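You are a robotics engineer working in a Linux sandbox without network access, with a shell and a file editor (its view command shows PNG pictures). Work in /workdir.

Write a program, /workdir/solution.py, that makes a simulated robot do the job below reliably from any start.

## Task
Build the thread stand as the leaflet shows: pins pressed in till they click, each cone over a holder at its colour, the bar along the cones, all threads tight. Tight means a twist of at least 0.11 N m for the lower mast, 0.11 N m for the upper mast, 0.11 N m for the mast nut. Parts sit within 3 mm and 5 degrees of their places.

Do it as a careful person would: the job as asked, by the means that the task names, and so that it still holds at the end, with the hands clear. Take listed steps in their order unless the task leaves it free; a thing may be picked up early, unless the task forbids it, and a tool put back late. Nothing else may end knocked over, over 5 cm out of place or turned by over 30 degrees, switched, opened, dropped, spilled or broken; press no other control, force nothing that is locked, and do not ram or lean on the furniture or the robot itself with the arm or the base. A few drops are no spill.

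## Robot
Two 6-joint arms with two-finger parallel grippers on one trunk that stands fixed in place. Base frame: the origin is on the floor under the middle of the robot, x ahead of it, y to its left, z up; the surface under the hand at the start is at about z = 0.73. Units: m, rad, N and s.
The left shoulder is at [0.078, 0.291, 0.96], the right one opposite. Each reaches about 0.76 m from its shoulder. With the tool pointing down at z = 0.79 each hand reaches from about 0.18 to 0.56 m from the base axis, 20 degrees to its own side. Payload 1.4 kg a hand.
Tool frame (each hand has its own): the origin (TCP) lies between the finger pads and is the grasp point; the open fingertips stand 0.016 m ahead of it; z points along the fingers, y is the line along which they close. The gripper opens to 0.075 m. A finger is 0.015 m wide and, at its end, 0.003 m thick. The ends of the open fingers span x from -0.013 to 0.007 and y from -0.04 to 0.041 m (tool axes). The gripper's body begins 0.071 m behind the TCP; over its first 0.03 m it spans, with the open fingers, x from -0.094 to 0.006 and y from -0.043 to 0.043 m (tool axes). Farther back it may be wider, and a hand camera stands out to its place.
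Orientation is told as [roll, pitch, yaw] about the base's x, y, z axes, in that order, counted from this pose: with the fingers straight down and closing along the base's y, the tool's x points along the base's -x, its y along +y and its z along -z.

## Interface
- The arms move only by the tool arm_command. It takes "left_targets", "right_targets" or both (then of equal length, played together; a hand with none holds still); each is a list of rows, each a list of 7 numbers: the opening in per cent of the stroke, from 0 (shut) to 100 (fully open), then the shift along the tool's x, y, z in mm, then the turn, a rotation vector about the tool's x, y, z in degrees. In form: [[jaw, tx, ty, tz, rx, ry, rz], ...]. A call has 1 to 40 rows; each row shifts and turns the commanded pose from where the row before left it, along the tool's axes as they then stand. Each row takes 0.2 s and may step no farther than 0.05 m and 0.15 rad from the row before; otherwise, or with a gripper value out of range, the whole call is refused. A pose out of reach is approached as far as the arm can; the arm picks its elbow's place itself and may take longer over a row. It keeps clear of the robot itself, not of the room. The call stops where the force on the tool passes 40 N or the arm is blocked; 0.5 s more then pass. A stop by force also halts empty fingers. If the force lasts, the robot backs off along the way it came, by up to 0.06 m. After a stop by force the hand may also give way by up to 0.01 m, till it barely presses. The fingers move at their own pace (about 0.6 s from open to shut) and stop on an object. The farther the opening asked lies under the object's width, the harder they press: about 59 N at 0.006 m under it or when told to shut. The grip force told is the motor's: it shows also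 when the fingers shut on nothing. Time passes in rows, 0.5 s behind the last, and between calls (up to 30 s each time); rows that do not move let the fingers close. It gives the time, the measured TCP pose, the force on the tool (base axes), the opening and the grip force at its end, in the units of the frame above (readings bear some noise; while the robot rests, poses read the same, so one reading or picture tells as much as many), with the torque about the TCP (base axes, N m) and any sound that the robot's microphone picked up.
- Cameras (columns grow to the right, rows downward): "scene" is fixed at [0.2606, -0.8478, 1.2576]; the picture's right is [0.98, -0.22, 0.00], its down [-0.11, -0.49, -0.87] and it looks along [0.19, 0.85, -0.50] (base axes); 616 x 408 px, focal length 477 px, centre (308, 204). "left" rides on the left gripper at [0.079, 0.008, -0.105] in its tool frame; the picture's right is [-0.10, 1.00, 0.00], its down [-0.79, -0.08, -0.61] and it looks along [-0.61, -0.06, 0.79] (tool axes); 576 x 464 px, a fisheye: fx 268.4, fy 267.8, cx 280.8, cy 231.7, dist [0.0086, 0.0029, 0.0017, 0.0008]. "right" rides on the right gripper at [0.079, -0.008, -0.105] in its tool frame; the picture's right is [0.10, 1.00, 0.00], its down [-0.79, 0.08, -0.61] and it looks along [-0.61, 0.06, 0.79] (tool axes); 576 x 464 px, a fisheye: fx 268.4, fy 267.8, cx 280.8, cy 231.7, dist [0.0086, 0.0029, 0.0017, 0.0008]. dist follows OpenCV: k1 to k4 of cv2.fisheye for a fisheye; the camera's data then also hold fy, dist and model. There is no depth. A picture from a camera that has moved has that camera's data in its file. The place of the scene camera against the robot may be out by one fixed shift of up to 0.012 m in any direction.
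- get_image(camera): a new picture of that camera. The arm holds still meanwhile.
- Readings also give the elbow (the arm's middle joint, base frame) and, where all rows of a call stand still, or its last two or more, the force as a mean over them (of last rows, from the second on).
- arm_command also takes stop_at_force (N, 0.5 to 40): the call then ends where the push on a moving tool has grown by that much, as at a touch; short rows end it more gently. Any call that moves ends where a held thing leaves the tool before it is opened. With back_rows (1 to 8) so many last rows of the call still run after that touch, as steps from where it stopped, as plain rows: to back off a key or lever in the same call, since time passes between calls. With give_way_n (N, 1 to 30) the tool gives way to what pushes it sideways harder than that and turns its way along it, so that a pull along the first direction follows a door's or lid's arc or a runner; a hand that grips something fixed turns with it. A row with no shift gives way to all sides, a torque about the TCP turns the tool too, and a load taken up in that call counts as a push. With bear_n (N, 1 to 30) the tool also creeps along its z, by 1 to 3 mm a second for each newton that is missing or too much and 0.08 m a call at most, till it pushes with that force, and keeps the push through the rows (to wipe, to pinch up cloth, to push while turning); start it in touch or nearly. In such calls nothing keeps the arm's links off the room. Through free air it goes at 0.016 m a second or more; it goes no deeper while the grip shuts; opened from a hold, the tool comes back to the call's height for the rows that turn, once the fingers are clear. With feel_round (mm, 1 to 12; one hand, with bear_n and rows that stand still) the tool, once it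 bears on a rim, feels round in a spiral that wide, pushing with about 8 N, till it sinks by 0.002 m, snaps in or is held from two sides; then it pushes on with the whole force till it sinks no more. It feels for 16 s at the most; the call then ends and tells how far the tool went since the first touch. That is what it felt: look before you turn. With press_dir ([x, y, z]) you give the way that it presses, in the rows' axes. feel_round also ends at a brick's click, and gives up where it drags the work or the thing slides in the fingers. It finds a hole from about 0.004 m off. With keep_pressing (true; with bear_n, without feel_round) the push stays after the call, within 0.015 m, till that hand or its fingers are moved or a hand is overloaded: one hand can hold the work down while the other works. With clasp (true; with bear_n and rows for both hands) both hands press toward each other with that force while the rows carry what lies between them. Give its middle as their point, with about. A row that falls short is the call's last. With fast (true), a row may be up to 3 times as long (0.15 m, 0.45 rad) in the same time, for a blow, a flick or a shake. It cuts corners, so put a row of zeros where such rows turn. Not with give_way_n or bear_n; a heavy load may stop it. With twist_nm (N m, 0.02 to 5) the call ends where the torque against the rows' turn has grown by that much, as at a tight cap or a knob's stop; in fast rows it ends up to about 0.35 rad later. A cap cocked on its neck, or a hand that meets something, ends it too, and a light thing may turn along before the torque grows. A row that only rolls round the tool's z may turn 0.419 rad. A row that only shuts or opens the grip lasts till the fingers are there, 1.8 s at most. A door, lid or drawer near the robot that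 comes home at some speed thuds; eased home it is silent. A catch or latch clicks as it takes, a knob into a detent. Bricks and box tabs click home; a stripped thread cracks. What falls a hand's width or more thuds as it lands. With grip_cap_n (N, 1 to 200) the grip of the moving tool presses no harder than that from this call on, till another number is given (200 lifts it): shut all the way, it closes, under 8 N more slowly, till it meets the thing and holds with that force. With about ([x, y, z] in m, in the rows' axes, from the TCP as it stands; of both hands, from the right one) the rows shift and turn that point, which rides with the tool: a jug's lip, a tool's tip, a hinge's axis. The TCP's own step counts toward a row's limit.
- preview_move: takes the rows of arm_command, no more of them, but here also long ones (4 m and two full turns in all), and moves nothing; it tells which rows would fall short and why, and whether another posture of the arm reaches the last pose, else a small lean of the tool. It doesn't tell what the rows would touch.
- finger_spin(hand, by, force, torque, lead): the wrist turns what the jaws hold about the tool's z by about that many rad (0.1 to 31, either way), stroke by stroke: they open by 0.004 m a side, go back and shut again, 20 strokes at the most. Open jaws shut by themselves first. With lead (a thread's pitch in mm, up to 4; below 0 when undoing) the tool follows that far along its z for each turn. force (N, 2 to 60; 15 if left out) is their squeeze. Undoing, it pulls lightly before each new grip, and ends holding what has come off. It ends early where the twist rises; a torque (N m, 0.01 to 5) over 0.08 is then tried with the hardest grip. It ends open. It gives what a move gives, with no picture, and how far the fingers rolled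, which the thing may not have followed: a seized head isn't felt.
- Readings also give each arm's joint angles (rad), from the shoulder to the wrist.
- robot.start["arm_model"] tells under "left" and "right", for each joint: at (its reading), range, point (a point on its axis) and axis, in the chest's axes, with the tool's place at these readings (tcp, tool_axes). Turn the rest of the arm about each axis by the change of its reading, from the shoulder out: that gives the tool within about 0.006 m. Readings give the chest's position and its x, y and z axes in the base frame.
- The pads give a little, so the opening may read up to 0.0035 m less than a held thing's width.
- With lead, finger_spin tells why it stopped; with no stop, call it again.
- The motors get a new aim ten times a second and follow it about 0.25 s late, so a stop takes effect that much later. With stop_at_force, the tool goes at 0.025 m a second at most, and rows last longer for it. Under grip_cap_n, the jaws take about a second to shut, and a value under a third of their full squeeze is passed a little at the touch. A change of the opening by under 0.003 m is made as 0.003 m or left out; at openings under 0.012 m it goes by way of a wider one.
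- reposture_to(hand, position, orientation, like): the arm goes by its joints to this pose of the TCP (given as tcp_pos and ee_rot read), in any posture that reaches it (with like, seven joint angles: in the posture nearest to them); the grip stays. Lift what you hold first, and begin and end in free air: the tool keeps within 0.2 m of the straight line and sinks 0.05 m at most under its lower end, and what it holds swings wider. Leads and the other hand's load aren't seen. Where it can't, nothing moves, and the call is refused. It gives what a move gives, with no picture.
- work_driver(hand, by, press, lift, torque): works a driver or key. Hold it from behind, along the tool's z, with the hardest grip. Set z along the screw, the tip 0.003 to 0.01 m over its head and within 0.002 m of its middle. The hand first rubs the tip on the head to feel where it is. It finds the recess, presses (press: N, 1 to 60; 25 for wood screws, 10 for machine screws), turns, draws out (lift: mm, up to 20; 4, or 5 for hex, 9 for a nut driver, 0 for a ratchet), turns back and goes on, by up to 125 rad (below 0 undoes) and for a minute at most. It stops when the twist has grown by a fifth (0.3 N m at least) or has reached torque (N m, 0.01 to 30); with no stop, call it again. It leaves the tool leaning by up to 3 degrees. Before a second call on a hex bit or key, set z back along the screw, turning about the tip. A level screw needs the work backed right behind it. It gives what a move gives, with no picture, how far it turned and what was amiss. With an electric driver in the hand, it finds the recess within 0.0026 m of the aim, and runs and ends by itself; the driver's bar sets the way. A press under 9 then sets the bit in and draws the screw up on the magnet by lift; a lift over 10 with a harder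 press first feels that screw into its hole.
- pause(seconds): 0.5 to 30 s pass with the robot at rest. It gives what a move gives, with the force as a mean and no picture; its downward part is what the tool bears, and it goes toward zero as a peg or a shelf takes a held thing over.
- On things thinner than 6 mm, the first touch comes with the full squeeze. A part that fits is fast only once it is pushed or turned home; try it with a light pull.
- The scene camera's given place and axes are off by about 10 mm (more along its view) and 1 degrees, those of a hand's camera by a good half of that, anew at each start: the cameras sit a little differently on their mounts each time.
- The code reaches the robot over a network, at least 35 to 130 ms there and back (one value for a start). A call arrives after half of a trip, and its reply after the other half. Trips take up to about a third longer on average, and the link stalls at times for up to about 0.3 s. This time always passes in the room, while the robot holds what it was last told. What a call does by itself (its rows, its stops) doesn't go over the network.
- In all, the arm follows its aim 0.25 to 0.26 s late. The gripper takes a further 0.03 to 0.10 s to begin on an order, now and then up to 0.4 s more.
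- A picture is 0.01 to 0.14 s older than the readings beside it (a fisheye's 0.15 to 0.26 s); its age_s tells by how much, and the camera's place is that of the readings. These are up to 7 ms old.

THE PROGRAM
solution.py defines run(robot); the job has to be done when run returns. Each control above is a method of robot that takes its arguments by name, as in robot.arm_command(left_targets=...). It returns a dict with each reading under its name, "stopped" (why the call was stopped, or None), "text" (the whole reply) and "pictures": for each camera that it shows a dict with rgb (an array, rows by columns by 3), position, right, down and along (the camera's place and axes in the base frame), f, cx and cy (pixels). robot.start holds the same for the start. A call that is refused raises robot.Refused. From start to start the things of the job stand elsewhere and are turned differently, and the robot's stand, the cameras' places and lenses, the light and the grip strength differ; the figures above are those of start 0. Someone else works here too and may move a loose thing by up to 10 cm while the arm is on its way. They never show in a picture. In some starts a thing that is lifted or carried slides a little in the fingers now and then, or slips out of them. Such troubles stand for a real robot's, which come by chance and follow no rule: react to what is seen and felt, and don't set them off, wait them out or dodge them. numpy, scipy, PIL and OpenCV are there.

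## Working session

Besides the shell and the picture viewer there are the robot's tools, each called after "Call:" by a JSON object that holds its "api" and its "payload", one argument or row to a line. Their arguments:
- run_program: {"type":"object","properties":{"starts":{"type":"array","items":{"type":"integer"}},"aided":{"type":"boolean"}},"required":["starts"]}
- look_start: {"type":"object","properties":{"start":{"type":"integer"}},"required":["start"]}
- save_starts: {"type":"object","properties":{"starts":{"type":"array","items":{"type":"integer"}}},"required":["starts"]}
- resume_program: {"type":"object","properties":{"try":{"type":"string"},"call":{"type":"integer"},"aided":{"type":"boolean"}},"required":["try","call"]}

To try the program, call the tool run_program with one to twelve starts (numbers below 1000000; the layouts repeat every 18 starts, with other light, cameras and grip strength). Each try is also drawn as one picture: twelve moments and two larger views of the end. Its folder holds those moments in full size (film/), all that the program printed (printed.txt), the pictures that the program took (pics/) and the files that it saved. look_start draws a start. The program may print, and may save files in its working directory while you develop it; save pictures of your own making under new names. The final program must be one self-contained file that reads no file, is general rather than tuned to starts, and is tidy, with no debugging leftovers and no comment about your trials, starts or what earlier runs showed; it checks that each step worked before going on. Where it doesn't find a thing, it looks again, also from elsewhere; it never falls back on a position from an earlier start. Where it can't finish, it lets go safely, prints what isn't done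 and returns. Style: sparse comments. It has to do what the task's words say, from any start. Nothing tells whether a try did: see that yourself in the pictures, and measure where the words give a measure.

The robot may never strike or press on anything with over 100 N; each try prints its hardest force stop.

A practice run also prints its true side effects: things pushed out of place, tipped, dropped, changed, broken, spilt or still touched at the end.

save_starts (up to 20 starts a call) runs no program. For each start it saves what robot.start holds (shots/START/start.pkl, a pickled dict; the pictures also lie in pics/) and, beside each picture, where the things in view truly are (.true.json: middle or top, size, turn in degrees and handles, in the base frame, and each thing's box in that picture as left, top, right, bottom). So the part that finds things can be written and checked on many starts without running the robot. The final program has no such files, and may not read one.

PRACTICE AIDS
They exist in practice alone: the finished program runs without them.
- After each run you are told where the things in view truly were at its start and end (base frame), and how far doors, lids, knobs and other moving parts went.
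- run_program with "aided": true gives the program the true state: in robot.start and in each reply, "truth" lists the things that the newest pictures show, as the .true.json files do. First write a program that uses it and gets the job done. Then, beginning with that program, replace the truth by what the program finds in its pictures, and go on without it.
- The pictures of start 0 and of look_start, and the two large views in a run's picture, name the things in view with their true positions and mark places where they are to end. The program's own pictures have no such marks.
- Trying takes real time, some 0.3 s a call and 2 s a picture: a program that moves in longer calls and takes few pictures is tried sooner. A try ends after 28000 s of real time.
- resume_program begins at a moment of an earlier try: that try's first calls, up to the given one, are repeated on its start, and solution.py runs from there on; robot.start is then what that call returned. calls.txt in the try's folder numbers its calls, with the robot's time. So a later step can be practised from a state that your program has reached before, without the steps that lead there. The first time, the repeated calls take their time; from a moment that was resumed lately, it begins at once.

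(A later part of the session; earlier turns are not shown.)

```bash
cd /workdir; cat src/60_job.py
```

```text
# ---------------------------------------------------------------- moving and looking

# Where a hand goes for an overview: x, y to its own side, z, heading to its own side, tilt.
SURVEY = ((0.27, 0.12, 1.01, -0.1, 0.05), (0.4, 0.12, 1.05, -0.1, 0.55), (0.39, 0.33, 1.05, 0.05, 0.5),
          (0.28, 0.33, 1.02, 0.25, 0.05))
# Where it rests: x, z, tilt.
RESTS = ((0.33, 1.03, 0.4), (0.35, 1.15, 0.7), (0.35, 1.3, 1.1))
UNSEEN = Thing("unseen parts", Block(0.7, 1.3, 0, 0.15), flat(0.52, 0))


class Worker:
    def __init__(self, robot):
        self.robot = robot
        self.arms = self.left, self.right = Arm(robot, "left"), Arm(robot, "right")
        self.base = Thing("cone stand base", Base(), flat(0.6, 0, math.pi / 2))
        self.things, self.sightings, self.ground, self.pending, self.unsure = [], [], None, None, True
        self.attempt, self.site, self.emptied, self.dropped, self.earlier = 0, None, set(), set(), []
        X, r = self.left.balls(self.left.q)
        self.bounds = Bounds(max(0.47, (X[0, :, 1] + r).max() + 0.01), -0.6, 0.55)

    def other(self, arm):
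        return self.right if arm is self.left else self.left

    def room(self, arm, but=(), alone=False, **hand):
        things = [t for t in self.things if t not in but] + [UNSEEN] * self.unsure
        return Room(arm, None if alone else self.other(arm), things, self.bounds, **hand)

    def go(self, arm, q):
        if arm.adrift:
            arm.realign()
        route = None if q is None else self.room(arm).route(q)
        if route is None:
            raise Trouble(f"the {arm.name} hand has no free way")
        if not arm.follow(route, 0.025 if arm.held else 0.04):
            raise Trouble(f"the {arm.name} arm was stopped on its way")

    def rest(self, arm, spare=None):
        """Parks an arm; higher up if the other one needs room for the posture spare."""
        side = np.sign(arm.kin.foot[1])
        for x, z, tilt in RESTS:
            q = arm.solve(tool_pose((x, 0.35 * side, z + 0.02 * bool(arm.held)), 0.15 * side, tilt))
            if spare is None or apart(arm.balls(q), self.other(arm).balls(spare)).min() > 0.09:
                break
        if np.abs(q - arm.q).max() > 0.1:
            self.go(arm, q)

    def visit(self, arm, T):
        """Takes a hand to the pose T, with the other one out of its way."""
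        q = arm.solve(T)
        self.rest(self.other(arm), q)
        self.go(arm, q)

    def look(self, arm):
        view = View(self.robot.get_image(camera=arm.name)["pictures"][arm.name])
        view.arm, view.q, view.way = arm, arm.q, arm.way
        view.hands = [(a, a.q, a.way, a.width, a.held, a.grip) for a in self.arms]
        for a in self.arms:
            if a.held:
                a.held.T = a.T @ a.grip
        self.cover(view)
        return view

    def cover(self, view):
        """Poses a view by the newest calibration, and notes what hides what in it."""
        view.T, view.covers = view.arm.cal.tool(view.q, view.way) @ view.arm.cal.mount, []
        places = {thing: thing.T for thing in self.things}
        for arm, q, way, width, held, grip in view.hands:
            view.cover("hand", arm.cal.tool(q, way), finger_slices(width))
            if held:
                places[held] = arm.cal.tool(q, way) @ grip
        for thing, T in places.items():
            view.cover(thing, T, thing.shape.slices)

    def survey(self, offset=0.0):
        """Pictures of the whole work area from high up."""
        views = []
        for arm in self.arms:
            if arm.held:
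                continue
            self.rest(self.other(arm))
            side, arm.jaw = np.sign(arm.kin.foot[1]), STROKE
            for x, y, z, heading, tilt in SURVEY:
                for lift in (0, 0.06):
                    p = (x + offset / 2 - lift, (y - offset) * side, z + lift)
                    q = arm.solve(tool_pose(p, (heading + 3 * offset) * side, tilt + lift))
                    if q is not None and self.room(arm).clearance(q)[0] > 0.03:
                        self.go(arm, q)
                        views.append(self.look(arm))
                        break
        return views

    def vantage(self, arm, thing, liking, nearest=0.2):
        """A posture with a free, slanting view of a thing; liking rates the bearing of the line of sight."""
        rng, room, other = np.random.default_rng(2), self.room(arm), self.other(arm)
        X = tf(thing.T, np.outer([0.05, 0.3, 0.55], thing.shape.height * UP))
        solids = Solids([t for t in self.things if t is not thing and (t.seat is None or norm((t.p - thing.p)[:2]) > 0.01)])
        hand, radii = other.balls(other.q, load=False)
        options = []
        for _ in range(400):
            way, slope = arm.bearing(thing.p) + rng.uniform(-1.2, 1.2), rng.uniform(0.55, 1.1)
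            distance, above, aside = rng.uniform(nearest, nearest + 0.12), rng.uniform(0.3, 0.6), rng.uniform(-0.5, 0.5)
            merit = liking(way) + 0.6 * slope - 2.5 * distance - 0.2 * abs(aside) - 0.2 * abs(way - arm.bearing(thing.p))
            eye = X[1] - distance * rotv([0, 0, way]) @ (math.sin(slope), 0, -math.cos(slope))
            T = tool_pose((0, 0, 0), way + aside, slope - 0.66 + above)
            options.append((merit, eye, shift(*(eye - tf(T, arm.cal.mount[:3, 3]))) @ T))
        for _, eye, T in sorted(options, key=lambda option: -option[0]):
            q = arm.solve(T, 0.1)
            rays = np.linspace(X, np.tile(eye, (3, 1)), 25)[3:].reshape(-1, 3)
            if q is not None and room.clearance(q)[0] > 0.03 and solids.distance(rays).min() > 0.003 \
                    and (norm(rays[:, None] - hand[0], axis=-1) - radii).min() > 0 and room.route(q):
                return q
        return None

    def joined(self, thing):
        """A thing and what moves with it: the base's fast parts, or the rack that a part stands in and its other parts."""
        if thing is self.base:
            return [thing] + [t for t in self.things if t.seat is not None and t.shape in FAST]
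        return [thing] + [t for t in self.things if thing.slot and t is not thing and thing.slot[0] in (t.name, t.slot and t.slot[0])]

    def refit(self, thing, view, slack=0.003, turn=0.02, doubt=1.0):
        """Fits a resting thing near where it is held to be."""
        cov = thing.doubt(slack, 0.0002, 0.001, turn)
        return Fit([view], self.joined(thing), thing.T, cov + camera_doubt(view, thing.T, 0.001 * doubt, 0.004 * doubt))

    def move_base(self, T):
        self.base.T = flat(*T[:2, 3], yaw_of(T))
        for thing in self.things:
            if thing.seat is not None:
                thing.T = self.base.T @ thing.seat

    def spot_base(self, view):
        """The base's fits, either way round, in a view whose pose is only roughly known."""
        for _, T in itertools.islice(standing([view], bare_table([view]), self.base.shape, "plate"), 1):
            for yaw in (0, math.pi):
                guess = flat(*T[:2, 3], yaw_of(T) % math.pi + yaw)
                for scale in (1, 0.7, 0.4):
                    ray = np.r_[unit(tf(inv(guess), view.T[:3, 3])), 0, 0, 0]
                    cov = spread(0.012, 0.004, 0.002, 0.04, 0.035, 0.03) + np.outer(ray, ray) * 0.03 ** 2
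                    fit = Fit([view], [self.base], guess, cov * scale ** 2)
                    guess = fit.T
                yield fit

    def find_base(self):
        """Finds the base in an overview and takes a first measure of the arms' errors from it."""
        for offset in (0, 0.07, -0.05):
            self.things = []
            found = [(view, fits) for view in self.survey(offset) for fits in [list(self.spot_base(view))] if fits]
            way = int(np.argmax([sum(fits[k].score ** 4 * fits[k].count for _, fits in found) for k in (0, 1)]))
            dev_note(self, "base", " ".join("%s%.2f/%.2f" % (v.arm.name[0], f[way].score, f[1 - way].score) for v, f in found))  #dev
            found = [(view, fits[way]) for view, fits in found if fits[way].score > 0.6 and fits[way].count > 150]
            if {view.arm for view, _ in found} == set(self.arms):
                break
        else:
            raise Trouble("the base isn't in sight")
        for view, fit in found:
            self.base.T = fit.T
        self.base.shape.order = label_order([(view, fit.T) for view, fit in found])
        self.things, self.sightings = [self.base], [Sighting(view, fit, 0) for view, fit in found]
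        self.move_base(calibrate(self.arms, self.sightings)[0])
        far = tf(self.base.T, corners(-0.195, 0.195, -0.055, 0.055, 0))[:, 0].max() + 0.04
        self.bounds = self.bounds._replace(far=max(far, self.bounds.far))

    def calibration_looks(self, arm, count):
        """Postures with the base in view that tell most about the arm's errors."""
        rng, room, found = np.random.default_rng(len(self.sightings)), self.room(arm), []
        for _ in range(500):
            aim = tf(self.base.T, (rng.uniform(-0.1, 0.1), rng.uniform(-0.04, 0.04), PLATE))
            T = tool_pose(aim, arm.bearing(aim) + rng.uniform(-1.4, 1.4), rng.uniform(0, 0.8))
            T = T @ twist([0, 0, 0, rng.uniform(-0.25, 0.25), 0, 0])
            ray = T[:3, :3] @ (-0.4, 0, 0.92)
            T[:3, 3] = aim - ray * (rng.uniform(0.87, 1.0) - aim[2]) / max(-ray[2], 0.45)
            q = arm.solve(T, 0.1) if ray[2] < -0.45 else None
            if q is not None and room.clearance(q)[0] > 0.04:
                camera, J = arm.cal.camera(q, 0)
                found.append((q, np.diag([1000] * 3 + [300] * 3) @ adjoint(inv(camera)) @ J))
        H, chosen = np.diag(Calibration.SIGMA ** -2), []
        for _ in range(min(count, len(found))):
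            cov = np.linalg.inv(H)
            q, J = found.pop(int(np.argmax([np.linalg.det(np.eye(6) + J @ cov @ J.T) for _, J in found])))
            H += J.T @ J
            chosen.append(q)
        while chosen:
            yield chosen.pop(int(np.argmin(np.abs(np.array(chosen) - arm.q) @ REACH)))

    def calibrate(self, count, doubt):
        """Looks at the base from many sides to learn the arms' errors."""
        group, fresh = len(self.sightings), []
        for arm in self.arms:
            self.rest(self.other(arm))
            arm.jaw, views = STROKE, []
            for q in self.calibration_looks(arm, count):
                self.go(arm, q)
                views.append(self.look(arm))
                fit = self.refit(self.base, views[-1], 0.004, doubt=doubt)
                if fit.score > 0.5 and fit.count > 100:
                    fresh.append(Sighting(views[-1], fit, group))
            if sum(s.view.arm is arm for s in fresh) < 0.6 * count:
                raise Trouble("the base isn't where it was")
            if arm.cal.tips is None:
                arm.cal.tips = fingertips(views)
        place = calibrate(self.arms, self.sightings + fresh)[group]
        dev_note(self, "misfits", np.array([s.misfit for s in self.sightings + fresh]))  #dev
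        if np.percentile([s.misfit for s in fresh], 75) > 8:
            raise Trouble("the base has moved meanwhile")
        self.sightings += fresh
        self.move_base(place)
        self.base.shape.order = label_order([(s.view, s.view.T @ s.seen) for s in self.sightings])

    def count(self, name):
        return sum(t.name == name for t in self.things)

    def admit(self, views, kind, T, slack, slot=None):
        """Adds a thing to those known if its edges show near the pose T; fainter ones do where it is expected."""
        if self.count(kind.name) >= kind.count:
            return
        thing = Thing(kind.name, kind.shape, T)
        thing.slot, expected = slot, kind.paint == "wood" or slot and slot not in self.emptied
        score, found, _ = confirm(views, thing, slack)
        thing.T = T if slot else rested(found, T)
        core = tf(thing.T, thing.shape.core)
        if kind.paint == "steel":
            painted = evidence(views, core, "dark", None)[0].mean() < 0.4
        else:
            painted = evidence(views, core, kind.paint)[0].mean() > 0.2
        free = all(Solids([t]).distance(core).min() > 0 for t in self.things
                    if t.shape in HOLDS and (t.seat is None or t.shape is thing.shape))
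        if slot: dev_note(self, "slot", kind.name, slot, slot in self.emptied, score)  #dev
        if score > (0.3 if expected else 0.48) and painted and free:
            self.things.append(thing)
            dev_found(self, thing, score)  #dev
            for view in views:
                self.cover(view)

    def list_things(self, views):
        """Finds the racks and the parts that are neither in the stand nor in a hand."""
        racks = [t for t in self.things if t.shape in (PIN_RACK, MAST_RACK)]
        self.things = [t for t in self.things if t is self.base or t.seat is not None or t in (self.left.held, self.right.held)]
        for view in views:
            self.cover(view)
        bare = bare_table(views)
        self.locate_base(views, bare)
        if self.pending and not (self.left.held or self.right.held):
            name, seat = self.pending
            for rise in (0, 0.003, 0.006, 0.009) if KINDS[name].shape in (PIN, *THREADED) else (0,):
                self.admit(views, KINDS[name], self.base.T @ shift(seat.x, AXIS_Y, seat.z + rise), 0.0015)
        for kind in KINDS.values():
            if kind.shape in SLOTS:
                rack, places, foot = SLOTS[kind.shape]
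                for T, x in itertools.product([t.T for t in self.things if t.name == rack], places):
                    self.admit(views, kind, T @ shift(x, 0, foot), 0.003, (rack, x))
            elif self.count(kind.name) < kind.count and (kind.count > 1 or kind.name not in self.dropped):
                allowed = np.array(list(map(Solids(self.things).distance, cells_at(0.005)))) > 0.005
                for _, T in itertools.islice(standing(views, bare, kind.shape, kind.paint, allowed), kind.count + 4):
                    self.admit(views, kind, T, 0.007)
            self.things += [t for t in racks if t.name == kind.name and not self.count(t.name)]

    def locate_base(self, views, bare):
        score, T, _ = confirm(views, self.base, 0.004)
        if score < 0.45:
            fast = [t for t in self.things if t.seat is not None]
            for view in views:
                view.covers = [c for c in view.covers if c[1] is not self.base and c[1] not in fast]
            for _, T in itertools.islice(standing(views, bare, self.base.shape, "plate"), 1):
                self.move_base(flat(*T[:2, 3], yaw_of(self.base.T) + wrap(yaw_of(T) - yaw_of(self.base.T), math.pi)))
            for view in views:
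                self.cover(view)
            score, T, _ = confirm(views, self.base, 0.01)
        dev_note(self, "base found", score, untwist(inv(self.base.T) @ T) * MM)  #dev
        if score < 0.35:
            raise Trouble("the base isn't in sight")
        self.move_base(T)
        for view in views:
            self.cover(view)

    def missing(self):
        return [kind.name for kind in KINDS.values() if self.count(kind.name) < kind.count]

    def could_be(self, thing):
        """Whether nothing else is in a part's place."""
        return Solids(self.things).distance(tf(thing.T, thing.shape.inner)).min() > -0.002

    def guesses(self, views, kind):
        """What may be a missing part, however it came to rest, best first; what showed earlier on counts against it."""
        seen = volume(views, kind.paint, self.base) - np.maximum(volume(self.earlier, kind.paint, self.base), 0)
        top, found = relief(self.things), []
        known = np.float32(np.maximum(bare_table(views), top > 0) * (CELLS[..., 0] < self.bounds.far + 0.03))
        for shape in [kind.shape] + [EDGEWISE] * (kind.shape is BAR):
            for vote, T in resting(seen, top, known, shape):
                thing = Thing(kind.name, shape, T)
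                thing.under = [self.base] * int(lookup(top, tf(T, shape.inner)[:, :2]).max() > 0)
                score, thing.T, _ = confirm(views, thing, 0.007)
                if self.could_be(thing) and (shape in (BAR, EDGEWISE) or thing.middle[2] < TABLE + 0.05 + shape.size):
                    found.append((score + 0.5 * vote - max(confirm(self.earlier, thing, 0.001)[0] - 0.35, 0), thing))
        found.sort(key=lambda guess: -guess[0])
        for value, thing in found[:6]: dev_note(self, "guess", thing.name, value, thing.middle * 1000, lean_of(thing.T) / DEG)  #dev
        return [thing for value, thing in found if value > 0.35]

    def look_closely(self, thing):
        views, known = [], self.things
        self.things = known + [thing]
        try:
            for aside in (-0.8, 0.8):
                for arm in sorted((a for a in self.arms if not a.held), key=lambda a: a.span(thing.p)):
                    self.rest(self.other(arm))
                    arm.jaw, wish = STROKE, arm.bearing(thing.p) + aside
                    q = self.vantage(arm, thing, lambda way: 0.5 * math.cos(way - wish), 0.15)
                    if q is not None:
                        self.go(arm, q)
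                        views.append(self.look(arm))
                        break
        finally:
            self.things = known
        for view in views:
            self.cover(view)
        return views

    def search(self, views, kind, guesses):
        """Looks from near by whether a missing part is where it is guessed to be, and how it lies."""
        for _ in range(5):
            guesses = [t for t in guesses if t.name == kind.name and self.could_be(t)]
            if not guesses or self.count(kind.name) >= kind.count:
                return
            first = guesses[0]
            rivals = [t for t in guesses if norm(t.middle - first.middle) < 0.012 + 0.3 * first.shape.size]
            guesses, close = [t for t in guesses if t not in rivals], self.look_closely(first) or views
            lying = kind.shape in THREADED and abs(first.T[2, 2]) < 0.7
            rivals = rivals[:5] + [first.reversed(way) for way in (-0.008, 0.008) if lying]
            fits = [(*confirm(close, thing, 0.005), thing) for thing in rivals]
            for score, T, merit, thing in fits: dev_note(self, "close", thing.name, score, merit, tf(T, thing.shape.middle) * 1000, T[:3, 2])  #dev
            score, T, _, thing = max(fits, key=lambda fit: fit[2])
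            for view in close: dev_fit(self, "close", thing, view, Fit([view], [thing], T, camera_doubt(view, T, 0.001, 0.002), False))  #dev
            thing.T = T if thing.fallen else flat(*T[:2, 3], yaw_of(T), T[2, 3])
            if score > 0.47 and self.could_be(thing):
                self.things.append(thing)
                for view in views:
                    self.cover(view)

    def take_stock(self):
        """Looks where everything is, and again from elsewhere while something is missing."""
        views, former = [], [t for t in self.things if t.shape in HOLDS and t.seat is None]
        for offset in (0, 0.07, -0.05):
            views = views[-8:] + self.survey(offset)
            self.list_things(views)
            dev_note(self, "missing", self.missing())  #dev
            if not self.missing():
                self.earlier = views[-8:]
            for kind in [KINDS[name] for name in sorted(self.missing(), key=lambda name: name not in self.dropped)]:
                self.search(views, kind, former)
                if offset and kind.shape in HOLDS and kind.name in self.missing():
                    self.search(views, kind, self.guesses(views, kind))
            former = [t for t in self.things if t.shape in HOLDS and t.seat is None]
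            if not self.missing():
                break
        if self.ground is None:
            X = np.vstack([tf(t.T, t.shape.balls[:, :3]) for t in self.things])
            self.ground = cv2.convexHull(np.float32(X[:, :2]))
            self.bounds = Bounds(max(self.bounds.left, X[:, 1].max() + 0.07), min(X[:, 1].min() - 0.08, -0.6),
                                 max(self.bounds.far, X[:, 0].max() + 0.03))
        self.unsure = False

    def check_things(self, view):
        """Makes sure that the view shows no bare table where a thing should be."""
        for thing in self.things:
            paint = KINDS[thing.name].paint if thing.name in KINDS else None
            if paint not in (None, "steel") and thing.shape is not LOWER and thing.seat is None \
                    and thing not in (self.left.held, self.right.held) and norm(thing.p - view.T[:3, 3]) < 0.45:
                seen, told = evidence([view], tf(thing.T, thing.shape.core), paint, but=[thing, *thing.under])
                if told.sum() >= 2 and seen.sum() / told.sum() < -0.25:
                    raise Trouble(f"the {thing.name} has been moved")
```

```bash
cd /workdir; cat src/80_build.py
```

```text
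# ---------------------------------------------------------------- the job

class Mating:
    """A held part at its mate. Heights count from origin, which lies on the mate's axis under the base."""

    def __init__(self, arm, origin, heading):
        self.arm, self.origin, self.heading = arm, origin, heading
        self.spot, self.home, self.insist = np.zeros(3), False, True

    @property
    def foot(self):
        return self.arm.grip[:3, 3]

    @property
    def place(self):
        return tf(self.arm.T, self.foot) - self.origin

    def at(self, z):
        return hand_pose(self.arm.grip, self.origin + self.spot + z * UP, self.heading)

    def press(self, z, force):
        self.arm.bear(self.at(z), self.foot, -force * UP)

    def press_in(self, seat):
        """Presses a pin harder and harder, the hardest only if it gives; tells whether it has clicked in."""
        heights = []
        for force in (9, 12, 14, 16, 18, 21):
            if self.home or self.place[2] < seat.z - 0.008 or force > 16 and np.ptp(heights) < 0.0025 and not self.insist:
                break
            self.press(self.place[2] - 0.002, force)
            dev_note(self.arm, "press", force, self.place * 1000, self.arm.force)  #dev
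            self.home = "snap" in self.arm.text or "click" in self.arm.text
            heights.append(self.place[2])
        return self.home

    def has_sunk(self, seat, rim):
        """Presses on a part that seems to have found its mate, whose rim is at this height; tells whether it has."""
        arm = self.arm
        if arm.held.shape is not PIN:
            depth = min(seat.entry - seat.z - THREADED.get(arm.held.shape, 0), 0.01)
            if self.place[2] > seat.entry - 0.8 * depth:
                self.press(seat.entry - depth, 4)
            dev_note(arm, "sunk", (self.place[2] - seat.entry) * 1000, depth * 1000)  #dev
            return self.place[2] < rim - 0.68 * depth
        if self.press_in(seat):
            return True
        arm.grip = arm.grip @ shift(0, 0, np.clip(seat.entry - 0.007 - self.place[2], 0, 0.008))
        return False


class Builder(Hauler):
    turned = 0.0

    def frame_in(self, view):
        """The base's pose as the hand that took this view sees it, if enough of it shows."""
        fit = self.refit(self.base, view, 0.002, 0.01)
        return fit.T if fit.score > 0.3 else self.base.T

    def mating(self, arm, frame, seat, heading):
        if arm.held.shape is BAR:
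            heading += wrap(yaw_of(frame) - heading, math.pi)
        return Mating(arm, tf(frame, (seat.x, AXIS_Y, seat.entry)) - seat.entry * UP, heading)

    def sight_seat(self, arm, seat, heading, doubtful):
        """Looks at the held part and at the stand."""
        view = self.look(arm)
        self.regard_held(arm, view, doubtful)
        self.cover(view)
        return self.mating(arm, self.sight(self.base, view), seat, heading)

    def offer(self, arm, seat):
        """Brings the held part onto its mate, trying the likeliest spots in turn till it sinks."""
        thing, over = arm.held, hover(arm.held.shape, seat)
        goal, force = seated(self.base.T, seat), 6.5 if arm.held.shape is PIN else 4.3
        heading = self.placing(arm, thing, arm.grip, goal, over)[1]
        if heading is None:
            self.set_aside(thing, self.handy(), seat=seat)
            raise Trouble(f"the {thing.name} has to be taken anew")
        axes = rotv([0, 0, heading])[:, :2]
        peek = axes[:, 1] * 0.035 * (thing.shape is BAR) * (1 if arm is self.right else -1)
        self.visit(arm, hand_pose(arm.grip, goal[:3, 3] + over * UP + peek, heading))

        grid = np.mgrid[-0.007:0.0071:0.0005, -0.005:0.0051:0.0005].reshape(2, -1).T
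        chance = np.exp(-0.5 * ((grid / (0.002, 0.0012)) ** 2).sum(1))
        catch = 1 / (1 + (norm(grid[:, None] - grid, axis=-1) / seat.play) ** 6)
        aim, drift, rim = np.zeros(2), np.array([-0.0005, 0]), seat.entry
        mating, tried = None, 0
        for attempt in range(14):
            if mating is None:
                mating = self.sight_seat(arm, seat, heading, attempt + self.attempt > 0)
                mating.spot, mating.insist = axes @ (aim - drift), self.attempt > 0
                arm.slide(mating.at(seat.entry + 0.009), learn=attempt == 0)
            mating.spot = axes @ (aim - drift)
            arm.slide(mating.at(seat.entry + 0.0035))
            arm.settle(mating.at(seat.entry + 0.0025), min(0.4 * seat.play, 0.002), mating.foot, tries=4)
            arm.slide(mating.at(seat.entry - max(seat.play, 0.002)), 0.002, learn=False)
            for push in (0.6 * force, force):
                if rim - 0.003 < mating.place[2] < seat.entry + 0.005:
                    mating.press(seat.entry - 0.003, push)
            there, mating.spot, height = mating.place @ axes, mating.place * LEVEL, mating.place[2]
            dev_note(self, "peck", attempt, aim * 1000, there * 1000, (height - seat.entry) * 1000, arm.force[2])  #dev
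            low = height < rim - 0.003
            if low and norm(there) < seat.play + 0.008 and mating.has_sunk(seat, rim):
                return mating
            if thing.shape is PIN and mating.place[2] < seat.z - 0.008:
                self.back_off(arm, 0.07)
                self.lay_down(arm)
                raise Slip(thing)
            if height < seat.entry + 0.003 and norm(there - aim) < 0.006:
                chance *= 1 - (0.6 if low else 0.85) * catch[norm(grid - there, axis=1).argmin()]
                drift += 0.3 * (there - aim)
                aim, tried = grid[(catch @ chance).argmax()], tried + 1
                rim = max(rim, min(height + 0.0005, seat.entry + 0.0015))
                if tried % 4 and not low:
                    arm.slide(mating.at(seat.entry + 0.005), learn=False)
                    continue
            arm.slide(mating.at(max(mating.place[2], seat.entry) + 0.014), learn=False)
            mating = None
        raise Trouble(f"the {thing.name} doesn't find its place")

    def bring(self, name, seat):
        """Gets a part of this name into a hand and onto its mate."""
        goal, rise = seated(self.base.T, seat), hover(KINDS[name].shape, seat)
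        for arm in self.arms:
            if arm.held and arm.held.name == name:
                return self.offer(self.take_up(arm.held) if arm.held.fallen else arm, seat)
        self.empty_hands()
        parts = self.loose(name)
        if not parts:
            raise Trouble(f"the {name} isn't in sight")
        begun, fallen = [t for t in parts if self.on_mate(t)], [t for t in parts if t.fallen]
        if fallen and not begun:
            self.turned = 0.0
            return self.offer(self.take_up(fallen[0]), seat)
        plan = self.plan(begun or parts, goal, rise)
        dev_note(self, "plan", plan.merit, plan.arm and (plan.arm.name, plan.thing.name, tilt_of(plan.grip), yaw_of(plan.T)))  #dev
        if plan.merit < 0.3 and not begun:
            part = max(parts, key=lambda t: self.plan([t]).merit)
            spot, there = (None, None) if part.relayed else self.parking(part, (part.p + self.handy()) / 2, seat=seat)
            if spot is not None:
                self.pick(there)
                self.put_down(there.arm, spot)
                plan = self.plan([part], goal, rise)
            if plan.arm is None:
                part.fallen = part.relayed = True
                return self.bring(name, seat)
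        if plan.arm is None:
            raise Trouble(f"the {name} can't be taken to its place")
        if not begun:
            self.turned = 0.0
            self.pick(plan)
            return self.offer(plan.arm, seat)
        view = self.grasp(plan)
        if plan.thing.shape not in (CONE, BAR):
            return Mating(plan.arm, plan.thing.p * LEVEL + TABLE * UP, yaw_of(plan.T))
        plan.arm.slide(raised(plan.arm.T, 0.005), 0.004, learn=False)
        return self.mating(plan.arm, self.frame_in(view), seat, yaw_of(plan.T))

    def screw_on(self, mating, seat):
        """Turns the held part clockwise, stroke by stroke, till it is tight. Ends with the fingers open round it."""
        arm, thing = mating.arm, mating.arm.held
        thread, gape = THREADED[thing.shape], HOLDS[thing.shape].across + 0.018
        mating.press(seat.z + thread, 4)
        dev_note(self, "on thread", (mating.place[2] - seat.z) * 1000)  #dev
        p, grip, before = mating.origin + mating.place, arm.grip @ shift(0, 0, -0.002 * (thing.shape is NUT)), self.turned
        first, last = self.swing(self.room_at(arm, thing, p, alone=False, width=gape), grip, p)
        middle, stops = (first + last) / 2, 0

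        def heading():
            return middle + wrap(yaw_of(arm.T @ grip) - middle)

        def arc(end, sink):
            begin = heading()
            return arm.postures([hand_pose(grip, p - sink * UP, h)
                                 for h in np.linspace(begin, end, int(abs(end - begin) / 0.12) + 2)[1:]])

        while stops < 2:
            if self.turned - before > thread / PITCH + 2.5:
                raise Trouble(f"the {thing.name} doesn't get tight")
            begin, sink = heading(), min(self.turned * PITCH, 0.004) - min(before * PITCH, 0.004)
            ran = arm.follow(arc(last, sink + 0.002 * (thing.shape is NUT and self.turned == before)), 0.03,
                             push=(grip[:3, 3], -1.0 * UP), twist_nm=TWIST)
            stroke = begin - heading()
            self.turned += max(stroke, 0) / (2 * math.pi)
            stops = 0 if ran or "torque grew" not in arm.text else stops + 1 if stroke < 0.35 else 1
            if not ran or self.turned - before < 0.6: dev_note(self, "stroke %.2f %.2f" % (stroke, self.turned), ran, arm.moment, arm.force, (tf(arm.T @ grip, (0, 0, 0)) - p) * 1000)  #dev
            arm.set_jaw(gape)
            back = [first, max(middle + 0.25, min(heading(), first)), middle][stops]
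            arm.follow(arc(back, sink), 0.04)
            if stops < 2:
                ready, near = hand_pose(grip, p - sink * UP, back), 0.003 if thing.shape is NUT else 0.004
                if arm.settle(ready, near, tries=6, upright=1) > near + 0.003:
                    raise Trouble(f"the {arm.name} hand doesn't get back round the {thing.name}")
                arm.set_jaw(0)
        if self.turned < thread / PITCH - 1.2:
            raise Trouble(f"the {thing.name} jams on its thread")

    def let_down(self, mating, seat):
        """Lowers a part to its seat; a cone has play there, and is let go just over it with its axis on the pin's."""
        arm, cone = mating.arm, mating.arm.held.shape is CONE
        if cone:
            mating.spot = np.zeros(3)
        arm.slide(mating.at(seat.z + 0.004), 0.006, learn=cone)
        if cone:
            arm.settle(mating.at(seat.z + 0.002), 0.0006, mating.foot)
        for force, slack in ((2, 0.0035 if cone else -1), (4, 0.0035 if cone else 0.002)):
            if mating.place[2] > seat.z + slack:
                mating.press(seat.z - 0.001, force)
        dev_note(self, "down", (mating.place - seat.z * UP) * 1000, arm.force)  #dev

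    def examine(self, thing, view, seat):
        """How well a part shows at its seat, and how far it is off: along the table and turned."""
        T = self.frame_in(view) @ seat
        cov = level_spread(T, 0.002, 0.0003, 0.003, 0.05)
        fit = Fit([view], [thing], T, cov + camera_doubt(view, T, 0.0003, 0.001))
        off = untwist(inv(T) @ fit.T)
        dev_fit(self, "left %s" % (off * MM), thing, view, fit)  #dev
        return fit.score, off

    def mount(self, name, seat):
        """One step of the leaflet."""
        shape, place = KINDS[name].shape, seated(np.eye(4), seat)
        if any(t.name == name and t.seat is not None and np.allclose(t.seat, place) for t in self.things):
            return
        self.pending = name, seat
        for tries_left in (2, 1, 0):
            mating = self.bring(name, seat)
            arm, thing = mating.arm, mating.arm.held
            if shape in (LOWER, UPPER) and inv(arm.grip)[2, 3] > HOLDS[shape].height + 0.012:
                mating.press(seat.z + 0.004, 4)
                self.release(arm)
                thing.T = flat(*mating.origin[:2], 0, thing.p[2])
                mating = self.bring(name, seat)
                arm = mating.arm
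            if shape in THREADED:
                self.screw_on(mating, seat)
            elif shape is not PIN:
                self.let_down(mating, seat)
            elif not mating.press_in(seat) and mating.place[2] > seat.z + 0.002:
                raise Trouble("a pin doesn't click in")
            self.release(arm)
            thing.T = self.base.T @ place
            self.base.shape.filled |= {k for k, x in enumerate(STATIONS) if x == seat.x}
            score, off = self.examine(thing, self.look(arm), place)
            if score < 0.25 and not mating.home or shape is HOLDER and norm(off[:2]) > 0.004:
                raise Trouble(f"the {name} isn't seen in its place")
            if not tries_left or not (shape is CONE and norm(off[:2]) > 0.0018 or shape is BAR and abs(off[5]) > 2 * DEG):
                break
            thing.T = thing.T @ flat(off[0], off[1], off[5], 0)
        thing.seat, self.pending = place, None
        self.move_base(self.base.T)

    def bar_turn(self, bar):
        """By how much the fitted bar is turned off the line of the cones, seen by both hands from above."""
        views = []
        for arm in self.arms:
            self.rest(self.other(arm))
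            arm.jaw, wish = STROKE, arm.bearing(bar.p)
            q = self.vantage(arm, bar, lambda way: math.cos(way - wish), 0.17)
            if q is not None:
                self.go(arm, q)
                views.append(self.look(arm))
        found = []
        for view in views:
            T = self.frame_in(view) @ bar.seat
            cov = level_spread(T, 0.002, 0.0005, 0.003, 0.05) + camera_doubt(view, T, 0.0005, 0.002)
            fit = max((Fit([view], [bar], T @ flat(0, 0, turn * DEG, 0), cov) for turn in range(-90, 90, 6)), key=lambda f: f.merit)
            dev_fit(self, "bar", bar, view, fit)  #dev
            found += [(fit.score, wrap(yaw_of(inv(T) @ fit.T), math.pi))] * int(fit.score > 0.3)
        dev_note(self, "bar turn", [(round(s, 2), round(t / DEG, 1)) for s, t in found])  #dev
        if not found:
            raise Trouble("the bar isn't seen on the mast")
        return np.average([turn for _, turn in found], weights=[score ** 2 for score, _ in found])

    def turn_back(self, bar, turn):
        """Turns the fitted bar about the mast towards its place, as far as a hand gets with it."""
        bar.T = self.base.T @ bar.seat @ flat(0, 0, turn, 0)
        spring = math.copysign(3 * DEG, turn)
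        for rest in np.arange(4) * turn / 4 - spring:
            plan = self.plan([bar], self.base.T @ bar.seat @ flat(0, 0, rest, 0), 0.012)
            if plan.arm:
                break
        else:
            raise Trouble("the bar can't be turned back")
        arm, start = plan.arm, yaw_of(plan.T)
        end = start + wrap(yaw_of(self.frame_in(self.grasp(plan))) + rest - start, math.pi)
        poses = [hand_pose(arm.grip, bar.p, heading) for heading in np.linspace(start, end, 9)[1:]]
        arm.follow(arm.postures(poses), 0.008, learn=False)
        arm.settle(poses[-1], 0.001, arm.grip[:3, 3])
        dev_note(self, "turned back", rest / DEG, wrap(yaw_of(arm.T @ arm.grip) - end) / DEG, arm.moment, arm.force)  #dev
        self.release(arm)

    def true_up(self):
        """Checks that the nut has left the bar along the cones; if not, turns the bar back and tightens the nut again."""
        last = "mast nut", SEATS[NUT][0]
        for allowed in (2.5, 3, 3.5, 4, 4.5):
            self.mount(*last)
            bar, nut = ([t for t in self.things if t.shape is shape][0] for shape in (BAR, NUT))
            turn = self.bar_turn(bar)
            if -4.5 * DEG < turn < allowed * DEG:
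                return
            if turn < 0:
                break  # turning the clamped bar anticlockwise would undo the mast
            self.pending, nut.seat = last, None
            self.turn_back(bar, turn)
        raise Trouble("the bar doesn't stay along the cones")

    def steps(self):
        """The leaflet's steps in their order; in each row the places farthest from the parts come first."""
        leftward = sorted(range(4), key=lambda k: tf(self.base.T, (STATIONS[k], 0, 0))[1])
        return [*(("spool pin", SEATS[PIN][k]) for k in leftward),
                ("lower mast", SEATS[LOWER][0]), ("upper mast", SEATS[UPPER][0]),
                *(("cone holder", SEATS[HOLDER][k]) for k in leftward),
                *((f"{self.base.shape.order[k]} thread cone", SEATS[CONE][k]) for k in leftward[::-1]),
                ("thread guide bar", SEATS[BAR][0]), ("mast nut", SEATS[NUT][0])]

    def stand_back(self):
        """Gets the hands out of whatever they were doing; a part that isn't on its mate stays in its hand."""
        for arm in self.arms:
            if arm.held:
                arm.held.T = arm.T @ arm.grip
            if arm.held and (arm.jaw or arm.held.seat is not None or self.on_mate(arm.held)):
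                self.release(arm)
            elif self.room(arm).clearance(arm.q)[0] < 0.02:
                if not arm.held and arm.jaw < 0.02:
                    arm.set_jaw(min(arm.width + 0.02, STROKE))
                self.back_off(arm, 0.05)

    def persist(self, action, *arguments):
        """Does a step; after any trouble it stands back, looks at everything anew and tries again."""
        for self.attempt in range(6):
            try:
                if self.attempt:
                    self.stand_back()
                    if self.ground is not None:
                        self.take_stock()
                        self.tidy()
                return action(*arguments)
            except Trouble as trouble:
                print(f"Trouble: {trouble}.")
                if isinstance(trouble, Slip) and trouble.part.seat is None:
                    self.dropped.add(trouble.part.name)
                    self.things = [t for t in self.things if t is not trouble.part]
                dev_trouble(self)  #dev
        raise Trouble("trying again didn't help")

    def get_bearings(self):
        self.find_base()
        self.calibrate(6, 3)
        self.take_stock()

    def finish(self):
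        self.stand_back()
        self.empty_hands()
        for arm in self.arms:
            self.rest(arm)

    def build(self):
        """Gives the parts that could not be fitted."""
        todo = None
        try:
            self.persist(self.get_bearings)
            dev_mark(self, "bearings")  #dev
            with contextlib.suppress(Trouble):
                self.persist(self.draw_in)
                if self.bar_tilt(self.base.T) > 0.8:
                    self.persist(self.draw_in)
            dev_mark(self, "drawn")  #dev
            self.persist(self.calibrate, 5, 1.5)
            self.persist(self.take_stock)
            with contextlib.suppress(Trouble):
                self.persist(self.look_ahead)
            todo = self.steps()
            while todo:
                dev_mark(self, "s%d" % (16 - len(todo)), todo[0][0])  #dev
                self.persist(self.mount, *todo[0])
                todo.pop(0)
            todo = [("thread guide bar", SEATS[BAR][0])]
            dev_mark(self, "s16")  #dev
            self.persist(self.true_up)
            todo = []
        except Trouble as trouble:
            print(f"Giving up: {trouble}.")
        try:
            self.finish()
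        except Trouble as trouble:
            print(f"The hands are not at rest: {trouble}.")
        return ["all parts"] if todo is None else [name for name, _ in todo]


def run(robot):
    robot = Proxy(robot)  #dev
    left = Builder(robot).build()
    print("Not fitted: " + ", ".join(left) + "." if left else "The thread stand is built.")
```

```bash
cd /workdir; cat src/70_handle.py
```

```text
# ---------------------------------------------------------------- picking and placing

Plan = namedtuple("Plan", "merit arm thing grip T gape", defaults=[None] * 5)
NO_PLAN = Plan(-np.inf)
TILTS = (0.35, 0.5, 0.62, 0.72, 0.8, 0.88, 0.98)
LOW_TILTS = (0.17, 0, -0.15, -0.3, -0.45)


def nominal_grip(shape, tilt, height=None):
    hold = HOLDS[shape]
    return inv(tool_pose((-hold.back, 0, height or hold.height), 0, tilt))


def tilt_of(grip):
    return math.atan2(grip[2, 0], -grip[2, 2])


def hand_pose(grip, p, heading):
    """The hand's pose that stands a part at p."""
    return flat(p[0], p[1], heading, p[2]) @ inv(grip)


def setting(thing, grip):
    """How a part is let go to stand: one that had fallen may lean so far that it still comes down on its foot."""
    shape = thing.shape
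    if shape is EDGEWISE:
        return pose(rotv([0.9, 0, 0]), (0, 0.008, 0.009))
    if not thing.fallen or shape in (BAR, *FAST):
        return np.eye(4)
    limit, tilt = 0.6 * math.atan2(shape.outline[0, 0], shape.middle[2]), tilt_of(grip)
    return stance(shape, np.clip(tilt - np.clip(tilt, -0.2, 0.75), -limit, limit))


def clear_height(shape):
    """How far the hand has to rise for its fingers to be over a part."""
    return shape.height - HOLDS[shape].height + 0.032


def hover(shape, seat):
    """How far over its seat a part is brought; a long one may have slid down in the fingers on the way."""
    return seat.entry - seat.z + (0.015 if shape in (BAR, NUT, HOLDER) else 0.027)


def seated(base, seat):
    return base @ shift(seat.x, AXIS_Y, seat.z)


class Handler(Worker):
    def loose(self, name):
        return [t for t in self.things if t.name == name and t.seat is None]

    def stud(self, T=None):
        return tf(self.base.T if T is None else T, (0, AXIS_Y, BOSS))

    def handy(self):
        return self.stud() - (0.15, 0, 0)

    def on_mate(self, thing):
        """Whether this is the part that is being fitted, and it sits on its mate."""
        if not self.pending or thing.name != self.pending[0] or lean_of(thing.T) > 0.3:
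            return False
        seat, (x, y, z) = self.pending[1], tf(inv(self.base.T), thing.p)
        return math.hypot(x - seat.x, y - AXIS_Y) < 0.006 + seat.play and seat.z - 0.005 < z < seat.entry - 0.003

    @contextlib.contextmanager
    def supposing(self, things):
        """For planning as if these were the things on the table and both hands were empty."""
        known, held = self.things, (self.left.held, self.right.held)
        self.things, self.left.held, self.right.held = things, None, None
        try:
            yield
        finally:
            self.things, (self.left.held, self.right.held) = known, held

    def headings(self, arm, shape, T):
        if isinstance(shape, Tinted):
            return [yaw_of(T), yaw_of(T) + math.pi]
        return arm.bearing(T[:3, 3]) + np.arange(-90, 91, 15) * DEG

    def reach(self, room, T, rise):
        """The merit of the hand's pose T and of the way down to it."""
        arm = room.arm
        ends = [arm.solve(raised(T, dz), 0.04 if arm.held else 0.07) for dz in (rise, 0.008, 0)]
        if any(q is None for q in ends):
            return -np.inf
        gaps = room.clearance([*np.linspace(ends[0], ends[1], int(rise / 0.02) + 2), ends[2]])
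        if min(gaps[:-1].min() - 0.004, gaps[-1]) <= (-0.005 if arm.held else 0):
            return -np.inf
        return 1 - max(1 - gaps[:-1].min() / 0.014, 0) - max(0.9 - ends[0][2], 0)

    def approach(self, room, grip, p, headings, rise):
        """The merit of the best heading for the hand at a part that stands at p and over it, and that heading."""
        best, bearing = (-np.inf, None), room.arm.bearing(p)
        for heading in sorted(headings, key=lambda h: abs(wrap(h - bearing))):
            cost = 0.15 * abs(wrap(heading - bearing))
            if 1 - cost < best[0]:
                break
            merit = self.reach(room, hand_pose(grip, p, heading), rise) - cost
            if merit > best[0]:
                best = (merit, heading)
        return best

    def swing(self, room, grip, p):
        """The headings, clockwise, through which the hand can turn a part that stands at p."""
        arm, ends = room.arm, []
        for way in (1, -1):
            turn = -0.1
            while turn < 1.15:
                q = arm.solve(hand_pose(grip, p, arm.bearing(p) + way * (turn + 0.1)), 0.1)
                if q is None or room.clearance(q)[0] < 0.008:
                    break
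                turn += 0.1
            ends.append(arm.bearing(p) + way * turn)
        return ends

    def room_at(self, arm, thing, p, **hand):
        """The room for a hand with a part at p, without the part and what it is fitted onto."""
        mates = [t for t in self.things if t.seat is not None and t.shape is not CONE and norm((t.p - p)[:2]) < 0.01]
        room = self.room(arm, [thing, *mates], **{"alone": True, "width": HOLDS[thing.shape].gape, "load": False, **hand})
        return room.plus([Thing(t.name, BAR, raised(t.T, -0.01)) for t in mates if t.shape is BAR and t is not thing])

    def placing(self, arm, thing, grip, goal, rise):
        """The merit of setting a part down at the pose goal, and the heading for it."""
        p, headings = goal[:3, 3], self.headings(arm, thing.shape, goal)
        room = self.room_at(arm, thing, p)
        if p[2] < TABLE + 0.003:
            return self.approach(room, grip @ inv(setting(thing, grip)), p, headings, rise)
        merit, heading = self.approach(room, grip, p, headings, rise)
        if heading is not None and thing.shape in THREADED:
            first, last = self.swing(room, grip, p)
            merit = merit - max(1.8 - (first - last), 0) if first - last > 0.6 else -np.inf
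        return merit, heading

    def plan(self, things, goal=None, rise=0.03):
        """The best way to take one of these parts to the pose goal (with None: just to take it)."""
        best = NO_PLAN
        for arm, tilt in itertools.product(self.arms, TILTS + LOW_TILTS):
            shape, merit = things[0].shape, 1 - 0.5 * tilt if tilt in TILTS else 0.45 + 0.3 * tilt
            grip = nominal_grip(shape, tilt)
            near = [t for t in things if arm.span(t.p) < 0.74]
            if arm.held or not near or merit + 1 < best.merit:
                continue
            if goal is not None:
                merit += self.placing(arm, things[0], grip, goal, rise)[0] - 1
            for thing in near:
                if merit + 1 > best.merit:
                    value, heading = self.approach(self.room_at(arm, thing, thing.p), grip, thing.p,
                                                   self.headings(arm, shape, thing.T), clear_height(shape))
                    if merit + value > best.merit:
                        best = Plan(merit + value, arm, thing, grip, flat(*thing.p[:2], heading, thing.p[2]), HOLDS[shape].gape)
        return best

    def sight(self, thing, view):
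        """Where a resting thing is, as the hand that took this view sees it."""
        fit = self.refit(thing, view)
        if fit.score < 0.5:
            wide = self.refit(thing, view, 0.009, 0.05)
            fit = wide if wide.score > fit.score + 0.1 else fit
        dev_fit(self, "sight", thing, view, fit)  #dev
        if fit.score < (0.2 if self.attempt else 0.3):
            raise Trouble(f"the {thing.name} isn't where it was")
        return fit.T

    def close_on(self, arm, thing, grip, short):
        """Brings the open fingers round a part, stopping first a little short of it, and shuts them."""
        T, gape = thing.T @ inv(grip), arm.jaw
        arm.slide(T @ short)
        if arm.settle(T, 0.0013, tries=8, upright=0.8) > 0.005:
            raise Trouble(f"the {arm.name} hand doesn't get to the {thing.name}")
        arm.set_jaw(0)
        dev_note(self, "gripped", arm.width * 1000, arm.squeeze, untwist(inv(T) @ arm.T) * MM)  #dev
        if not -0.0065 < arm.width - HOLDS[thing.shape].across < (0.012 if thing.fallen or thing.shape in (CONE, HOLDER) else 0.003):
            arm.set_jaw(gape)
            raise Trouble(f"the fingers missed the {thing.name}")
        found = inv(arm.T) @ thing.T
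        pitch = untwist(found @ inv(grip))[4]
        arm.held, arm.grip = thing, pose(rotv([0, pitch, 0]) @ grip[:3, :3], found[:3, 3] * (1, 0, 1))

    def grasp(self, plan):
        _, arm, thing, grip, T, gape = plan
        arm.jaw = gape
        self.visit(arm, raised(T @ inv(grip), clear_height(thing.shape)))
        view = self.look(arm)
        self.check_things(view)
        move = self.sight(thing, view) @ inv(thing.T)
        for other in self.joined(thing)[1:]:
            other.T = rested(move @ other.T, other.T)
        T = move @ T
        thing.T = T if thing.fallen else flat(*T[:2, 3], yaw_of(T), T[2, 3])
        self.close_on(arm, thing, grip, shift(*0.004 * (grip @ inv(T))[:3, 2]))
        return view

    def pick(self, plan):
        self.grasp(plan)
        self.emptied.add(plan.thing.slot)
        plan.thing.slot = None
        plan.arm.slide(raised(plan.arm.T, 0.035 if plan.thing.shape is PIN else 0.028), learn=False)

    def fit_held(self, arm, view, grip, slide=0.0008, turn=0.012, across=0.001):
        """Fits the held part near a grip; the other hand's view comes with a doubt of its own, which is left out again."""
        A, T = adjoint(inv(grip)), arm.T @ grip
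        cov = A @ spread(across, 0.0005, across, 0.004, turn, 0.004) @ A.T + spread(0, 0, slide, 0, 0, 0)
        total = cov + camera_doubt(view, T, 0.0015, 0.004) * (view.arm is not arm)
        fit = Fit([view], [arm.held], T, total)
        fit.grip = grip @ twist(cov @ np.linalg.solve(total, untwist(inv(T) @ fit.T)))
        return fit

    def side_view(self, arm):
        """The other hand's picture of the held part, taken along the line on which the fingers close."""
        other, across = self.other(arm), yaw_of(arm.T @ pose(DOWN)) + math.pi / 2
        q = None if other.held else self.vantage(other, arm.held, lambda way: abs(math.cos(way - across)))
        if q is None:
            return None
        self.go(other, q)
        view = self.look(other)
        self.rest(other, arm.q)
        return view

    def regard_held(self, arm, view, doubtful=False):
        """Measures how the part sits in the fingers; if it may have slid or turned, the other hand looks as well."""
        thing, grip = arm.held, arm.grip
        best = self.fit_held(arm, view, grip)
        slid = max((self.fit_held(arm, view, grip @ shift(0, 0, -way), 0.003) for way in (0.007, 0.014, 0.021, 0.028)),
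                   key=lambda fit: fit.merit)
        dev_fit(self, "held %.1f %.1f" % (slid.merit - best.merit, (inv(grip) @ slid.grip)[2, 3] * 1000), thing, view, best)  #dev
        if slid.merit > best.merit + 2 + 0.03 * best.count:
            best, doubtful = slid, True
        side = self.side_view(arm) if doubtful or best.score < 0.35 else None
        if side:
            pairs = []
            for way, pitch in itertools.product((-0.006, 0, 0.008, 0.016, 0.024), (-0.36, -0.24, -0.12, 0, 0.12, 0.24, 0.36)):
                far = self.fit_held(arm, side, twist([0, 0, 0, 0, pitch, 0]) @ grip @ shift(0, 0, -way), 0.003, 0.05, 0.002)
                pairs.append((far.merit - abs(way) / 0.012 - abs(pitch) / 0.15, far))
            pairs = [(merit + near.merit, far, near) for merit, far in sorted(pairs, key=lambda pair: -pair[0])[:6]
                     for near in [self.fit_held(arm, view, far.grip, 0.002, 0.008)]]
            _, far, near = max(pairs, key=lambda pair: pair[0])
            dev_fit(self, "side", thing, side, far)  #dev
            dev_fit(self, "again", thing, view, near)  #dev
            if far.score > 0.4 and far.share > 0.3 and far.count > 20 and near.score > 0.35:
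                best = near
        if best.score > 0.25:
            arm.grip = best.grip
            thing.T = arm.T @ arm.grip

    def release(self, arm):
        thing = arm.held
        thing.T = arm.T @ arm.grip
        arm.held = None
        arm.set_jaw(HOLDS[thing.shape].gape)
        self.back_off(arm, clear_height(thing.shape))

    def back_off(self, arm, rise):
        start, ahead = arm.T, unit(arm.T[:3, 2] * LEVEL)
        for way in (UP, UP - 0.4 * ahead, UP - ahead, -start[:3, 2]):
            path = [arm.solve(shift(*(share * rise * way)) @ start, 0.05) for share in (0.25, 0.5, 0.75, 1)]
            if path[-1] is not None:
                return arm.follow([q for q in path if q is not None], 0.012)
        return arm.follow([arm.q + arm.kin.sign * (0, -2 * rise, 0, 0, 0, 0)], 0.012)

    def put_down(self, arm, goal):
        """Stands the held part on the table."""
        thing = arm.held
        heading = self.placing(arm, thing, arm.grip, goal, 0.03)[1]
        if heading is None:
            raise Trouble(f"the {thing.name} can't be put down there")
        goal = flat(*goal[:2, 3], heading) @ setting(thing, arm.grip)
        self.visit(arm, raised(goal, 0.03) @ inv(arm.grip))
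        self.regard_held(arm, self.look(arm))
        arm.slide(raised(goal, 0.003) @ inv(arm.grip))
        arm.slide(raised(goal, -0.002) @ inv(arm.grip), 0.003, push=(tf(arm.grip, thing.shape.middle), -1.5 * UP))
        self.release(arm)
        thing.T = flat(*thing.p[:2], heading)
        thing.shape, thing.fallen, thing.relayed, thing.under = KINDS[thing.name].shape, False, False, []
        thing.T = rested(self.sight(thing, self.look(arm)), thing.T)
        self.dropped.discard(thing.name)

    def on_table(self, X, margin=0.0):
        """Whether points lie within the ground on which things were found."""
        return np.array([cv2.pointPolygonTest(self.ground, (float(x), float(y)), True) >= margin
                         for x, y in np.reshape(X, (-1, 3))[:, :2]]).reshape(np.shape(X)[:-1])

    def free_spots(self, thing, wish, keep_free=(), tight=False):
        """Poses on the table with room for a part, the nearest to wish first."""
        solids = Solids([t for t in self.things if t is not thing] + list(keep_free) + CHEST)
        pitch, margin, beyond = (0.015, 0.015, 0.012) if tight else (0.025, 0.025, 0)
        grid = np.mgrid[0.2:0.7:pitch, -0.55:0.55:pitch].reshape(2, -1).T
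        grid = np.c_[grid, np.full(len(grid), TABLE)]
        grid = grid[self.on_table(grid, -beyond) & (solids.distance(grid + 0.008 * UP) > margin + 0.005)]
        balls, given = thing.shape.balls[thing.shape.balls[:, 2] < 0.02], []
        for p in grid[np.argsort(norm((grid - wish)[:, :2], axis=1))]:
            for yaw in np.arange(12) * 15 * DEG if isinstance(thing.shape, Tinted) else [0]:
                T = flat(*p[:2], yaw)
                X, ends = tf(T, balls[:, :3]), tf(T, np.outer((-1, 1), (thing.shape.radius, 0, 0)))
                if all(norm(ends - other, axis=1).max() >= 1.6 * pitch for other in given) \
                        and (solids.distance(X) - balls[:, 3]).min() > margin and self.on_table(X[::5], -0.02 - beyond).all():
                    given.append(ends)
                    yield T

    def prospect(self, thing, spot, seat=None):
        """The merit of taking a part from the pose spot to its seat, with the stand as it will be by then."""
        part, site = Thing(thing.name, KINDS[thing.name].shape, spot), self.base.T if self.site is None else self.site
        earlier = list(SEATS)[:list(SEATS).index(part.shape)]
        things = [t for t in self.things if t not in (self.base, thing) and t.shape not in earlier]
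        things += [Thing("part", shape, seated(site, s), np.eye(4)) for shape in earlier for s in SEATS[shape]]
        with self.supposing(things + [Thing("base", self.base.shape, site)]):
            if seat or part.shape in (BAR, NUT):
                seat = seat or SEATS[part.shape][0]
                return self.plan([part], seated(site, seat), hover(part.shape, seat)).merit
            return self.plan([part]).merit - 0.2

    def parking(self, thing, wish, keep_free=(), seat=None):
        """A free spot near wish from which a part can later be taken to its seat, and the plan for getting it there."""
        holder, best = [arm for arm in self.arms if arm.held is thing], (-np.inf, None, None)
        for tight in (False, True):
            for judged, spot in enumerate(self.free_spots(thing, wish, keep_free, tight), 1):
                if holder:
                    there = Plan(self.placing(holder[0], thing, holder[0].grip, spot, 0.03)[0], holder[0], thing)
                else:
                    there = self.plan([thing], spot)
                if there.merit + 0.6 > best[0]:
                    merit = min(self.prospect(thing, spot, seat), there.merit + 0.6) - 0.3 * tight
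                    best = max(best, (merit, spot, there), key=lambda option: option[0])
                if best[0] > 1.3 - 0.03 * judged or judged > 80:
                    break
            if best[0] > 0.3:
                break
        dev_note(self, "aside", thing.name, best[0], best[1] is not None and (best[1][:3, 3], yaw_of(best[1]), best[2].arm.name))  #dev
        return best[1:]
```

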